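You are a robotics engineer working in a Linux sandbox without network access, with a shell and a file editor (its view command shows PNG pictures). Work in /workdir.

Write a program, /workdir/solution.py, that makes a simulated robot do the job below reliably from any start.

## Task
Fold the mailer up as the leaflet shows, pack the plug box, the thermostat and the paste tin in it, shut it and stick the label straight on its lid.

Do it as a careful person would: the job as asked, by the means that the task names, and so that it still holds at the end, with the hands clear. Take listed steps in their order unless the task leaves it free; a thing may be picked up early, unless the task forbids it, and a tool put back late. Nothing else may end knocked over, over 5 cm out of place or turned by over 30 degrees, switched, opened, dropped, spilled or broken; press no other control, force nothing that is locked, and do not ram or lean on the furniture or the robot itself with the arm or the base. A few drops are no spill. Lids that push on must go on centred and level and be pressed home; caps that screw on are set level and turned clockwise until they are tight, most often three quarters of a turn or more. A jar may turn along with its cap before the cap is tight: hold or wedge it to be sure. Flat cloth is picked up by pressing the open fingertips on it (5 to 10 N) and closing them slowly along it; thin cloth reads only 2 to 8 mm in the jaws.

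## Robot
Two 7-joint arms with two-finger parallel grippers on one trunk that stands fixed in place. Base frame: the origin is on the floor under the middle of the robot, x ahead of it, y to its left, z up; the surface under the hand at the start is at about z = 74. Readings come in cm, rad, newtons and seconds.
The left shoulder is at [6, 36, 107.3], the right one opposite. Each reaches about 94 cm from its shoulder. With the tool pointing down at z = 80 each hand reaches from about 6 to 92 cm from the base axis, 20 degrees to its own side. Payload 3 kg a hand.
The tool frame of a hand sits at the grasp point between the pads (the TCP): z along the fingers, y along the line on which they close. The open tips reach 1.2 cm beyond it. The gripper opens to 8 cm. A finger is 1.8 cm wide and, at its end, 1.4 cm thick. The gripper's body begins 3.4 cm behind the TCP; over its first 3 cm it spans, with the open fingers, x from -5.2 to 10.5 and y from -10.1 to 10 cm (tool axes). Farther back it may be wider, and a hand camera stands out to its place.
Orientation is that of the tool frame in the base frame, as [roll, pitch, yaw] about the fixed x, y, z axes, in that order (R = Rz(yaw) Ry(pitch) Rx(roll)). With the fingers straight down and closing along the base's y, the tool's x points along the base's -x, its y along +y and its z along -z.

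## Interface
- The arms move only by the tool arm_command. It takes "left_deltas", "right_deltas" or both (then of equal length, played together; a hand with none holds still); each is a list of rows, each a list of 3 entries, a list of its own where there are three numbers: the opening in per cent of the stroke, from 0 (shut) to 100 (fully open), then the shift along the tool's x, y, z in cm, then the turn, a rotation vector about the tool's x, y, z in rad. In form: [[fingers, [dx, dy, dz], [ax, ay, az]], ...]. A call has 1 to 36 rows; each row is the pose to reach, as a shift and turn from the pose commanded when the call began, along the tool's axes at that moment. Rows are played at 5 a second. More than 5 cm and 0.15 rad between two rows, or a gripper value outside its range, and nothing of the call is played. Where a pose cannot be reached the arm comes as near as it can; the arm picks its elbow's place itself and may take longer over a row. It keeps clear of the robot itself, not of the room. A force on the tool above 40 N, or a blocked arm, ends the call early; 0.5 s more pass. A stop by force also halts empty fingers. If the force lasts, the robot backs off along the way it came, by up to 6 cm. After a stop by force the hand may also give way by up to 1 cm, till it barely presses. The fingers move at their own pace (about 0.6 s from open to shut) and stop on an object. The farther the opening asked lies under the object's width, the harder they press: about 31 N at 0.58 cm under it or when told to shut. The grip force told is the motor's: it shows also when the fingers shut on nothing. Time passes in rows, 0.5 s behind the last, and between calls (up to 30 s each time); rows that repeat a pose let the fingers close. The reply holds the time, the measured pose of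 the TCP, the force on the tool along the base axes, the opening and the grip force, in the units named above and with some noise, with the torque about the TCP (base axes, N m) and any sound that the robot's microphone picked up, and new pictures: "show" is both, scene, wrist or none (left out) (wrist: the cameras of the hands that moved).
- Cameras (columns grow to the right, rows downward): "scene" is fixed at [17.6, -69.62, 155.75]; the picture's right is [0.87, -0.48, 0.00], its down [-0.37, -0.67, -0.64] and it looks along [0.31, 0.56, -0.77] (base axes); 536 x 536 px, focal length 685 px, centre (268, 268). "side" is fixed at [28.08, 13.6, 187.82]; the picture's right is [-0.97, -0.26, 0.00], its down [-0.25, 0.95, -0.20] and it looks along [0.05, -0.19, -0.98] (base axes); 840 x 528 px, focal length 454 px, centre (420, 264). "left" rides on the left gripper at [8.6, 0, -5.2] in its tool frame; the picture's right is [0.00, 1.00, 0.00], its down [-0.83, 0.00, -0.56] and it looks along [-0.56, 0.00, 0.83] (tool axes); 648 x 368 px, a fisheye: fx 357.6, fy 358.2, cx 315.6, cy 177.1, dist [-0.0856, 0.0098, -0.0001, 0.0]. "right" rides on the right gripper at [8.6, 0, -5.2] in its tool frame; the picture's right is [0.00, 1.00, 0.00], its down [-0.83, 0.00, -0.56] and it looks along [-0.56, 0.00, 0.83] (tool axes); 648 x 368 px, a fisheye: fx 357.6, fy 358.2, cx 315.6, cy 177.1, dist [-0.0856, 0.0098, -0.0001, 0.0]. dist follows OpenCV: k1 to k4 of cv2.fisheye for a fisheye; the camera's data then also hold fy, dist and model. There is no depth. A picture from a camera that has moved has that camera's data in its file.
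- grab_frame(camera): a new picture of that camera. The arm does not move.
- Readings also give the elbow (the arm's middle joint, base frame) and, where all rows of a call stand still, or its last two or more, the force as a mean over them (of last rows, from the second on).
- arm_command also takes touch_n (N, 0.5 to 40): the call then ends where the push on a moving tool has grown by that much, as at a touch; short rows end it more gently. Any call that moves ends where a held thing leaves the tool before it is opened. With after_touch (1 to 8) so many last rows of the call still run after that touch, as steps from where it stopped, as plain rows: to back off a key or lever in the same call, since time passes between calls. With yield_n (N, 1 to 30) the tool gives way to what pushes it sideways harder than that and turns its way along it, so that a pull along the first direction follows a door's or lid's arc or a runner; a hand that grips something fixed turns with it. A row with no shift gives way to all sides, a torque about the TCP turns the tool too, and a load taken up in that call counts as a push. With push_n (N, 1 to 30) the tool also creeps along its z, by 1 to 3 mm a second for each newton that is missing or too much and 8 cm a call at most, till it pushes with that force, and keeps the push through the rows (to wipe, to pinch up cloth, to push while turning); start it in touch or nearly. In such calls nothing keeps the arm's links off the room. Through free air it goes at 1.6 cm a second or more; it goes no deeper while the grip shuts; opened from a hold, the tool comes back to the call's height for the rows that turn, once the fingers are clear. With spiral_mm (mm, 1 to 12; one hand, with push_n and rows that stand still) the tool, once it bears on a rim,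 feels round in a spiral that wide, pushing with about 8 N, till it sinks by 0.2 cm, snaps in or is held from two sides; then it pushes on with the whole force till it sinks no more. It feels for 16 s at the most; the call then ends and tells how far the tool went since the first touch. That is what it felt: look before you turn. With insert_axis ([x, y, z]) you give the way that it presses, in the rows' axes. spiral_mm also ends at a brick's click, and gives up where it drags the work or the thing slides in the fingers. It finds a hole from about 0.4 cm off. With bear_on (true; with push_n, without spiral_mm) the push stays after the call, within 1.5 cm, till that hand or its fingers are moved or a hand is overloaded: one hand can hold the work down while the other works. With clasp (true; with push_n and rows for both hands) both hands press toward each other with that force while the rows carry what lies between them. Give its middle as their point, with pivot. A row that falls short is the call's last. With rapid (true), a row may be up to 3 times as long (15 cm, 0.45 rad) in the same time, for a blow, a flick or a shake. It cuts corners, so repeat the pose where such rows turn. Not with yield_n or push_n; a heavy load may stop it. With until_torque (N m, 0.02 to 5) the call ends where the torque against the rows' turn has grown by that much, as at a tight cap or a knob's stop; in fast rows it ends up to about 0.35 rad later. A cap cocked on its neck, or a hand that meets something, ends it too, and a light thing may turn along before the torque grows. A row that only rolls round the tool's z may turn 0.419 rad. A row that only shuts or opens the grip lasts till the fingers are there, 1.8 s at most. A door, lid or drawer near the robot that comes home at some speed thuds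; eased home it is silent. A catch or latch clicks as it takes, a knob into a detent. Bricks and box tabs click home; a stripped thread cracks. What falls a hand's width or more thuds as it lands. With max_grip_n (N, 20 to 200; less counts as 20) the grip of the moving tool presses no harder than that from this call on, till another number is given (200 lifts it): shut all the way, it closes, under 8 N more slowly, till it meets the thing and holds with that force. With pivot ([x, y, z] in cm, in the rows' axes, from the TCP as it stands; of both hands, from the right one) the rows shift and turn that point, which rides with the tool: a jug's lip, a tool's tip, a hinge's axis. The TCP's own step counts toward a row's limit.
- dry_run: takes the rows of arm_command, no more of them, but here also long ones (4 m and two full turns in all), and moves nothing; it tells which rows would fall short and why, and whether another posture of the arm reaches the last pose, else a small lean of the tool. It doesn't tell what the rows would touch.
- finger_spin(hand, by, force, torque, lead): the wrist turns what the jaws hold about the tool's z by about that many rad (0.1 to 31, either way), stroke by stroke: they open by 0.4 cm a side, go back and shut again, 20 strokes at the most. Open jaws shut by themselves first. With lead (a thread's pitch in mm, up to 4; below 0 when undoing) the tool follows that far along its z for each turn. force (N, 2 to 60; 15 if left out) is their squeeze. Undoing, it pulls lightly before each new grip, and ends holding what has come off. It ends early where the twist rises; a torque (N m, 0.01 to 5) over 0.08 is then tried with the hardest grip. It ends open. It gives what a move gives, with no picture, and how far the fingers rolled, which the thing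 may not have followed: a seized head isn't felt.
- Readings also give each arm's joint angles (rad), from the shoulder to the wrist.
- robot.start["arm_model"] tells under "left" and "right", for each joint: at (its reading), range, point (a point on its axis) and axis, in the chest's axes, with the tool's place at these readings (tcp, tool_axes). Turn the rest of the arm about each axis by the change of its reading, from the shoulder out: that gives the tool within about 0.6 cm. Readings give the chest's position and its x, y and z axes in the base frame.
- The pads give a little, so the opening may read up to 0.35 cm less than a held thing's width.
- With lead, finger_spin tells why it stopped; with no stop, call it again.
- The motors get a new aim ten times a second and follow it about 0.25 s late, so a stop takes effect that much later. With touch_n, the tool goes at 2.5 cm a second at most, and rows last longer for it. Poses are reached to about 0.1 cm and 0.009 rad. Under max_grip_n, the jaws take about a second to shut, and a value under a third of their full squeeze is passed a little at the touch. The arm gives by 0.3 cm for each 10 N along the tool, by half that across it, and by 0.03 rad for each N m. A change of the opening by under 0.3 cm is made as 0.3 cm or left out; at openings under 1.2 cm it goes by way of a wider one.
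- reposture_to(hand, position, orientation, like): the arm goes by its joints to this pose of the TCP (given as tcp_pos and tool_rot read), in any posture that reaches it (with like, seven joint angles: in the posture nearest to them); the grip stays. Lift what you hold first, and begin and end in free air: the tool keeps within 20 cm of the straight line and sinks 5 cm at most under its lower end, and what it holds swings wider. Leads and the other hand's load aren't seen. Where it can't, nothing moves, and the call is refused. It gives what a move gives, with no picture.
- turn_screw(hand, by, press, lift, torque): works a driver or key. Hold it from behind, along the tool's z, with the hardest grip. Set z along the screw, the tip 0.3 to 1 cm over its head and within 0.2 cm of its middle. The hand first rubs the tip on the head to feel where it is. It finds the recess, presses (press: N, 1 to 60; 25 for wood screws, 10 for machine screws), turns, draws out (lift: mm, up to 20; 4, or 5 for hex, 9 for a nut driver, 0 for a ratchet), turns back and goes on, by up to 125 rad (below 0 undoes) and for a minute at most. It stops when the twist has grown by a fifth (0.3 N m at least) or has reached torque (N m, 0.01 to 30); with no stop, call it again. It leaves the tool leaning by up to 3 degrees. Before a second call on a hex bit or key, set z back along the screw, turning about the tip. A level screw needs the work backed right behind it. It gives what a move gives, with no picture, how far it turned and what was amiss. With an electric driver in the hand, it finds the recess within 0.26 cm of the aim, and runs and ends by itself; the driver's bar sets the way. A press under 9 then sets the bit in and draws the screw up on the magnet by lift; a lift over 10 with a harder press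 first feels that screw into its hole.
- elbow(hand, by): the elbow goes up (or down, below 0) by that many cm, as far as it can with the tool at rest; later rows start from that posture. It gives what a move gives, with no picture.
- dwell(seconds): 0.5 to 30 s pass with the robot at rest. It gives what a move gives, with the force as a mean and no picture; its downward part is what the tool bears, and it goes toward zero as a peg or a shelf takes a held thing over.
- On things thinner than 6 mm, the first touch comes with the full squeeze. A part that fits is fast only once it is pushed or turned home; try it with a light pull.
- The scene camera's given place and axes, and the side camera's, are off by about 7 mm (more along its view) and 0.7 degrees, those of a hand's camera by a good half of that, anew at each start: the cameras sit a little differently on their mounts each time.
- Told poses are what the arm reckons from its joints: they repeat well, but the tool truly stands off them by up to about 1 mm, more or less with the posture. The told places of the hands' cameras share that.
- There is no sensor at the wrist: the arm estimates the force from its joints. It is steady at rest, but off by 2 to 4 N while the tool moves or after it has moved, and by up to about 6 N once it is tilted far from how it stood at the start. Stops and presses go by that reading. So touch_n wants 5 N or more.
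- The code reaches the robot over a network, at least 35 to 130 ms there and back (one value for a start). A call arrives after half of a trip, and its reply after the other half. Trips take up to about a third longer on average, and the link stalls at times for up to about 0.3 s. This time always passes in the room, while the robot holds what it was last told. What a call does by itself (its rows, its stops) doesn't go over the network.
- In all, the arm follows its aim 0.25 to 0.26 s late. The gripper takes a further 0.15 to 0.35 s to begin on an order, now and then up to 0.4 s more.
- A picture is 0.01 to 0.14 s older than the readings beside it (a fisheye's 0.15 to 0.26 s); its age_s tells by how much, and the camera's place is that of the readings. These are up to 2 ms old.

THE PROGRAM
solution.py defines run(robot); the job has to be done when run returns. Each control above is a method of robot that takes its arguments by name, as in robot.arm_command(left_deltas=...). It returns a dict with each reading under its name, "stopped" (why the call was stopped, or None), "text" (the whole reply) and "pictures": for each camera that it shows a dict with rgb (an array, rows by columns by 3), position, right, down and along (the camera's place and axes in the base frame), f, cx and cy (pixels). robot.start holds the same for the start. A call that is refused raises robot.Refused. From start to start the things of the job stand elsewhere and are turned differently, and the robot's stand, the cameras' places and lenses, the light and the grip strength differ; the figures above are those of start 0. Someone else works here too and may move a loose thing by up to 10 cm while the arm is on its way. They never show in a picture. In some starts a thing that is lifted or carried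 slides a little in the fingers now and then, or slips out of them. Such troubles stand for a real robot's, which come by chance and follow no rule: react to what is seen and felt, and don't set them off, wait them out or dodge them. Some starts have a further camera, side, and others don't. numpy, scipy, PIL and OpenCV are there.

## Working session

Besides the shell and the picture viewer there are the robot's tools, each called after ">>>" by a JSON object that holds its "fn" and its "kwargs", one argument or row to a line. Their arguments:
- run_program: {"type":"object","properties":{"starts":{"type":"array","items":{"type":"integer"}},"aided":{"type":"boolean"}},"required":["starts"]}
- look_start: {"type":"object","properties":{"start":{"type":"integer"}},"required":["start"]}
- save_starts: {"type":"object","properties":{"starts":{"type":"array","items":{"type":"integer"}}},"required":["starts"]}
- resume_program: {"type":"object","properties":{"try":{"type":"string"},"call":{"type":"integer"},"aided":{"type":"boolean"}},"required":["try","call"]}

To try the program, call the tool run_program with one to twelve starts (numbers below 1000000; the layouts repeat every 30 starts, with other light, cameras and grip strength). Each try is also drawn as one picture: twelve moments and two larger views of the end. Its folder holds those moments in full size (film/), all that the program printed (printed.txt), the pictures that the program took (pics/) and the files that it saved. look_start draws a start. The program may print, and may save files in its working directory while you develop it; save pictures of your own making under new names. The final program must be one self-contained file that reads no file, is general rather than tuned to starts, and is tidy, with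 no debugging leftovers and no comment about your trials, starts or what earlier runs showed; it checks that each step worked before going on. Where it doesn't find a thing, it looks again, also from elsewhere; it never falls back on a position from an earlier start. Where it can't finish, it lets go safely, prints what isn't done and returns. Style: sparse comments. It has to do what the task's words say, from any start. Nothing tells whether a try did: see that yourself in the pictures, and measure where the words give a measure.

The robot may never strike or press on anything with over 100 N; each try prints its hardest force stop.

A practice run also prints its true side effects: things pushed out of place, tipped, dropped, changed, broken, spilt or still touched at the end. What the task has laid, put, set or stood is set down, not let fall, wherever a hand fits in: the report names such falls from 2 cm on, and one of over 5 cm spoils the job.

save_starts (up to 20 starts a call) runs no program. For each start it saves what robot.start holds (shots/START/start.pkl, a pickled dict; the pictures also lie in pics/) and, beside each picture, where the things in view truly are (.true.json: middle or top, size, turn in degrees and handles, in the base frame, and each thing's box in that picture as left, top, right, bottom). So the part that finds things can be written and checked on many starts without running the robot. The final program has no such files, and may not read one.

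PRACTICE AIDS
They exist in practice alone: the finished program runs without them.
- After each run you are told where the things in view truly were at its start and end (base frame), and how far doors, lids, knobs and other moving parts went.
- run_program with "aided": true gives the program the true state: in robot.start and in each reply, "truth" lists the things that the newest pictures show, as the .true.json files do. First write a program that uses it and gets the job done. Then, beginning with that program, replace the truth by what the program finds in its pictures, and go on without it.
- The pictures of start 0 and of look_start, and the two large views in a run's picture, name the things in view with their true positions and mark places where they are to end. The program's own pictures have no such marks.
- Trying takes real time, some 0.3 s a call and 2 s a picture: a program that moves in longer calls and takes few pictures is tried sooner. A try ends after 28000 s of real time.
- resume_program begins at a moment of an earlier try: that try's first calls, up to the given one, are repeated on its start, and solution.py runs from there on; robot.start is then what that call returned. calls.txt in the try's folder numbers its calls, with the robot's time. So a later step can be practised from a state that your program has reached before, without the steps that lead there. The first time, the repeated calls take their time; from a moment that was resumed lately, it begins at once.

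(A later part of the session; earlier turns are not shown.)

```bash
cd /workdir; grep -v "route\|^JOLT" runs/114_start54/trace.txt | sed -n 3,26p | cut -c1-210; grep -h "^pinned: " runs/11[01]_*/trace.txt | cut -c1-200; grep -h -A1 "^pinned: " runs/11[01]_*/trace.txt | grep -o "moved.*share ...." | tr '\n' ';'
```

```text
dragged: box [39.3  6.2] -88.9 z0.05 t0 | | l [-17.64   8.35  25.24] F[ 1  0 -2] w0.00 | r [16.36  4.17 25.17] F[0 0 0] w0.00
pinched: box [39.6  6.1] -87.7 z-0.05 t0 |front=69 | l [-1.78  2.69  1.78] F[-1  1 20] w0.00 | r [ 6.16 -7.97  4.98] F[-1  4  1] w0.29
L0: box [45.   6.7] -90.0 z0.05 t0 |   moved -0.3 -0.1 0.0 err 0.01 0.01 -0.4 share 0.97 fold_up
L1: box [45.2  5.9] -90.6 z0.05 t0 |front=83   moved -0.8 -0.2 0.2 err -0.06 -0.08 -0.2 share 0.98 fold_up
L2: box [45.1  5.9] -90.6 z0.05 t0 |front=90 LFE=83   moved -0.1 0.0 -0.2 err 0.03 -0.01 -0.4 share 0.99 fold
  seen left front ear 80 true 83
L3: box [45.1  5.9] -90.6 z0.05 t0 |LBE=81   moved 0.0 -0.0 -0.4 err 0.07 0.02 -0.4 share 0.99 fold
  seen left back ear 80 true 81
L4: box [45.1  5.8] -90.6 z0.05 t0 |LO=24   moved -0.0 0.0 -0.4 err 0.00 0.01 -0.6 share 0.97 fold
  seen left outer 26 true 24
L5: box [45.1  5.9] -90.6 z-0.05 t0 |front=82   moved 0.1 0.0 -0.6 err 0.11 -0.01 -0.3 share 0.97 fold_up
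L6: box [45.1  5.9] -90.6 z0.05 t0 |front=90 RFE=83   moved 0.1 -0.0 -0.3 err 0.10 -0.03 -0.4 share 0.98 fold
  seen right front ear 80 true 83
L7: box [45.1  5.8] -91.1 z0.05 t0 |RBE=81   moved -0.0 -0.0 0.2 err 0.06 -0.06 0.0 share 0.99 fold
  seen right back ear 80 true 81
L8: box [45.1  5.9] -91.1 z0.05 t0 |RO=24   moved 0.2 -0.1 0.0 err 0.09 -0.01 0.1 share 0.96 fold
  seen right outer 26 true 24
pinned: box [44.9  6.3] -95.8 z-0.05 t0 |front=88 back=78 LO=19 RBE=88 RO=18 | l [-6.7  -5.53  3.25] F[ 0 -7 24] w2.39 | r [9.12 3.22 5.26] F[ 4 -1 19] w0.27
L9: box [44.9  6.3] -95.8 z-0.05 t0 |   moved 0.5 0.2 4.7 err 0.18 0.06 -0.2 share 0.77 fold_up
  seen back 78 true 77
curled: box [45.1  5.9] -96.3 z-0.05 t0 |front=86 back=79 RFE=90 RO=89 RT=46 RI=111 | l [-6.77 -5.7   3.23] F[ 6 -5 24] w2.39 | r [ 8.22 -1.15  4.13] F[-15   2   3] w2.55
pressed: box [45.2  6.1] -96.9 z-0.05 t0 |front=84 back=83 RO=90 RT=70 RI=104 | l [-6.71 -5.97  3.2 ] F[ 1 -7 25] w2.39 | r [ 8.81 -1.09  3.56] F[ 0 -2 22] w1.59
pressed: box [45.3  6.1] -96.9 z-0.05 t0 |RO=90 RT=70 RI=103 | l [-6.76 -6.04  3.19] F[ 0 -5 25] w2.39 | r [ 8.81 -1.2   3.56] F[ 0 -2 23] w1.59
pressed: box [45.4  6.2] -96.9 z-0.05 t0 |RO=90 RT=70 RI=104 | l [-6.69 -6.09  3.22] F[-1 -5 25] w2.39 | r [ 8.95 -1.25  3.57] F[-1 -1 22] w1.60
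pinned: box [45.6 11.5] -91.1 z-0.05 t0 |front=85 back=91 LO=9 RBE=91 RO=19 | l [-7.29 -5.69  3.15] F[-1 -5 26] w2.39 | r [8.85 2.14 4.38] F[ 4  1 20] w0.29
pinned: box [49.9 21.9] -92.3 z-0.05 t0 |front=88 back=90 LO=17 RBE=92 RO=21 | l [-7.44 -5.47  3.14] F[ 0 -7 25] w2.44 | r [8.85 2.16 4.31] F[ 4  0 20] w0.26
pinned: box [50.4 13.4] -91.1 z-0.05 t0 |front=90 back=89 RBE=91 | l [-7.3  -5.32  3.19] F[ 0 -4 27] w2.40 | r [8.98 2.37 4.64] F[ 5 -3 20] w0.26
pinned: box [51.  21.2] -91.7 z-0.05 t0 |front=89 back=90 LO=14 RBE=92 RO=19 | l [-7.38 -5.38  3.19] F[-2 -4 23] w2.41 | r [8.86 2.28 4.28] F[ 3 -1 19] w0.29
pinned: box [46.   6.2] -90.6 z-0.05 t0 |front=85 back=91 LO=11 RBE=91 RO=19 | l [-7.41 -5.66  3.14] F[-4 -6 26] w2.45 | r [8.94 2.04 4.38] F[ 3 -2 20] w0.26
pinned: box [52.8 12. ] -91.7 z-0.05 t0 |front=88 back=90 LO=15 RBE=92 RO=18 | l [-7.36 -5.4   3.18] F[-2 -9 26] w2.41 | r [8.96 2.21 4.41] F[ 3 -2 19] w0.26
pinned: box [50.  16.2] -90.6 z-0.05 t0 |front=88 back=90 LO=17 RBE=92 RO=19 | l [-7.37 -5.33  3.19] F[ 0 -6 25] w2.50 | r [8.93 2.14 4.35] F[ 4 -1 20] w0.27
pinned: box [52.4  7.6] -90.0 z-0.05 t0 |front=88 back=90 LO=19 RBE=91 RO=19 | l [-7.32 -5.35  3.18] F[-3 -6 25] w2.44 | r [8.91 2.17 4.52] F[ 4 -5 20] w0.28
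pinned: box [52.5 17. ] -91.1 z-0.05 t0 |front=89 back=90 LO=17 RBE=91 RO=20 | l [-7.42 -5.49  3.17] F[-3 -7 26] w2.42 | r [8.85 2.21 4.51] F[ 1 -3 20] w0.27
pinned: box [52.2 11.7] -90.0 z-0.05 t0 |front=85 back=90 LO=16 RBE=91 RO=19 | l [-7.29 -5.62  3.17] F[-1 -5 26] w2.44 | r [8.97 2.08 4.48] F[ 2 -4 19] w0.28
pinned: box [50.5  6.1] -89.4 z-0.05 t0 |front=91 back=91 LO=11 RBE=93 RO=19 | l [-7.53 -5.23  3.16] F[-5 -6 23] w2.45 | r [8.91 2.12 4.35] F[ 3 -3 19] w0.27
pinned: box [52.4 15.1] -91.7 z-0.05 t0 |front=86 back=90 LO=14 RBE=91 RO=19 | l [-7.34 -5.68  3.16] F[-7 -7 25] w2.39 | r [8.86 2.14 4.27] F[ 5  1 19] w0.28
pinned: box [50.7 26.3] -90.0 z-0.05 t0 |front=90 back=91 LO=11 RBE=93 RO=19 | l [-7.64 -5.28  3.17] F[-2 -9 25] w2.39 | r [8.87 2.16 4.25] F[ 2 -1 20] w0.28
pinned: box [50.7  6. ] -90.6 z-0.05 t0 |front=90 back=90 RBE=92 RO=19 | l [-7.51 -5.23  3.17] F[-5 -6 26] w2.43 | r [8.87 2.24 4.72] F[ 3 -4 19] w0.27
pinned: box [45.7  6.3] -90.0 z-0.05 t0 |front=90 back=90 LO=16 RBE=92 RO=19 | l [-7.46 -5.26  3.2 ] F[-3 -8 26] w2.43 | r [8.9  2.12 4.48] F[ 3 -3 20] w0.27
pinned: box [49.9  8.3] -91.1 z-0.05 t0 |front=90 back=90 LO=17 RBE=92 RO=19 | l [-7.47 -5.38  3.18] F[-5 -4 27] w2.40 | r [8.87 2.22 4.52] F[ 7 -3 22] w0.27
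moved 0.2 -0.4 1.1 err -0.05 0.02 0.0 share 0.97;moved 0.2 -0.2 1.2 err -0.02 -0.04 -0.6 share 0.96;moved 0.2 -0.1 1.5 err -0.03 0.20 0.0 share 0.97;moved 0.2 -0.1 1.3 err 0.03 0.21 -0.1 share 0.98;moved 0.1 -0.4 0.8 err -0.01 0.02 0.0 share 0.98;moved 0.2 -0.3 0.7 err 0.13 0.20 -0.5 share 0.95;moved 0.1 -0.2 0.9 err -0.02 -0.03 -0.1 share 0.95;moved 0.2 -0.2 1.1 err 0.11 0.06 -0.2 share 0.94;moved 0.2 -0.3 1.5 err -0.03 0.03 0.3 share 0.99;moved 0.3 -0.3 1.5 err 0.19 -0.11 0.2 share 0.98;moved 0.0 -0.3 -0.4 err 0.01 0.10 -0.4 share 0.98;moved 0.2 -0.4 1.5 err 0.00 -0.04 0.2 share 0.97;moved 0.1 -0.2 0.0 err 0.15 0.13 -0.1 share 0.98;moved 0.1 -0.2 0.7 err 0.01 0.12 -0.1 share 0.96;moved 0.1 -0.1 0.3 err 0.06 0.22 -0.3 share 1.00;moved 0.0 -0.1 0.8 err -0.13 0.03 0.1 share 0.97;
```

```bash
cd /workdir
tail -22 runs/114_start51/calls.txt | awk '{printf "%s:%s:%s ", $1,$2,substr($4,1,3)}'; cat runs/114_start51/trace.txt | head -4 | cut -c1-200; grep -h "seen back" runs/11[014]_*/trace.txt | tr '\n' ' '; grep -h "^curled" runs/11[01]_*/trace.txt | sed 's/.*t0 |//; s/|.*//' | tr '\n' ';'; for d in runs/11[01]_*; do echo -n "$(grep -c '^pressed: .*[RL]T=' $d/trace.txt) "; done
```

```text
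108:185.7:arm 109:186.5:arm 110:187.6:rep 111:189.2:rep 112:190.9:rep 113:191.8:arm 114:195.6:arm 115:196.7:dwe 116:196.7:gra 117:197.8:dwe 118:197.8:gra 119:199.8:arm 120:200.9:arm 121:203.1:arm 122:208.7:arm 123:209.3:arm 124:211.8:arm 125:213.5:arm 126:213.5:gra 127:213.6:gra 128:213.6:gra 129:213.7:gra DROP plug box park carry 5 7 hand [-53.47  26.89   3.79] (array([-51.17,  24.29,   0.9 ]), 0)
STOP stopped in row 6 (left hand): the held thing left the tool make_room/park/carry
DROP paste tin park carry 2 9 hand [-34.25  26.94   4.5 ] (array([-29.2 ,  24.19,   1.2 ]), 0)
STOP stopped in row 3 (left hand): the held thing left the tool make_room/park/carry
  seen back 90 true 90   seen back 90 true 89   seen back 88 true 89   seen back 90 true 89   seen back 90 true 90   seen back 90 true 90   seen back 90 true 90   seen back 90 true 90   seen back 90 true 89   seen back 90 true 90   seen back 90 true 90   seen back 90 true 90   seen back 90 true 90   seen back 90 true 89   seen back 90 true 90   seen back 90 true 90   seen back 90 true 89   seen back 78 true 77   seen back 88 true 89   seen back 88 true 89 front=86 back=90 RFE=89 RO=89 RT=98 RI=64 ;front=89 back=88 LFE=90 LBE=90 LO=89 LT=98 LI=63 ;front=89 back=89 RFE=90 RO=89 RT=98 RI=63 ;front=90 back=88 LFE=90 LBE=90 LO=89 LT=98 LI=63 ;front=90 back=89 RFE=90 RO=89 RT=98 RI=63 ;front=91 back=88 LFE=90 LBE=90 LO=89 LT=97 LI=65 ;front=90 back=89 RFE=90 RO=89 RT=98 RI=63 ;front=90 back=88 LFE=90 LBE=90 LO=89 LT=98 LI=63 ;front=86 back=90 RFE=90 RO=89 RT=98 RI=64 ;front=89 back=88 LFE=90 LBE=90 LO=89 LT=98 LI=64 ;front=88 back=90 RFE=90 RO=89 RT=98 RI=64 ;front=90 back=88 LFE=90 LBE=90 LO=89 LT=98 LI=64 ;front=88 back=90 RFE=90 RO=89 RT=98 RI=63 ;front=90 back=88 LFE=90 LBE=90 LO=89 LT=98 LI=63 ;front=89 back=90 RFE=90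 RO=89 RT=98 RI=63 ;front=90 back=89 LFE=90 LBE=90 LO=89 LT=98 LI=63 ;front=89 back=89 RFE=90 RO=89 RT=98 RI=63 ;front=90 back=88 LFE=90 LBE=90 LO=89 LT=98 LI=63 ;front=86 back=90 RFE=89 RO=89 RT=96 RI=66 ;front=89 back=88 LFE=90 LBE=90 LO=89 LT=98 LI=63 ;front=91 back=90 LO=19 RFE=90 RO=89 RT=97 RI=65 ;front=90 back=87 LFE=90 LBE=90 LO=89 LT=98 LI=64 ;front=86 back=90 RFE=90 RO=89 RT=98 RI=64 ;front=90 back=88 LFE=90 LBE=90 LO=89 LT=98 LI=63 ;front=90 back=90 LO=18 RFE=90 RO=89 RT=98 RI=63 ;front=90 back=86 LFE=90 LBE=90 LO=89 LT=98 LI=63 ;front=90 back=90 RFE=90 RO=89 RT=98 RI=64 ;front=91 back=88 LFE=90 LBE=90 LO=89 LT=98 LI=63 ;front=90 back=90 RFE=90 RO=89 RT=98 RI=63 ;front=91 back=88 LFE=90 LBE=90 LO=89 LT=98 LI=63 ;front=90 back=90 RFE=90 RO=89 RT=98 RI=63 ;front=91 back=88 LFE=90 LBE=90 LO=89 LT=98 LI=64 ;2 2 2 2 2 2 2 2 2 2 2 2 2 2 2 2 
```

```bash
cd /workdir; wc -l src/*.py; cat mk final
```

```text
  323 src/a_core.py
  280 src/b_rig.py
  344 src/c_eye.py
  235 src/d_plan.py
  802 src/e_job.py
   14 src/f_run.py
 1998 total
#!/bin/bash
# mk part [mock args]: builds solution.py from src + dev/aid.py + dev/part.py
cd /workdir; p=$1; shift; cat src/[a-y]_*.py dev/aid.py dev/$p.py > solution.py; [ $# -gt 0 ] && python dev/mock.py "$@" | grep -i mock; true
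#!/bin/bash
# the unaided, self-contained program
cd /workdir; cat src/[a-y]_*.py | grep -vE '^\s*self\.(note|tell)\(' > solution.py; python -c "import solution" && wc -l solution.py
```

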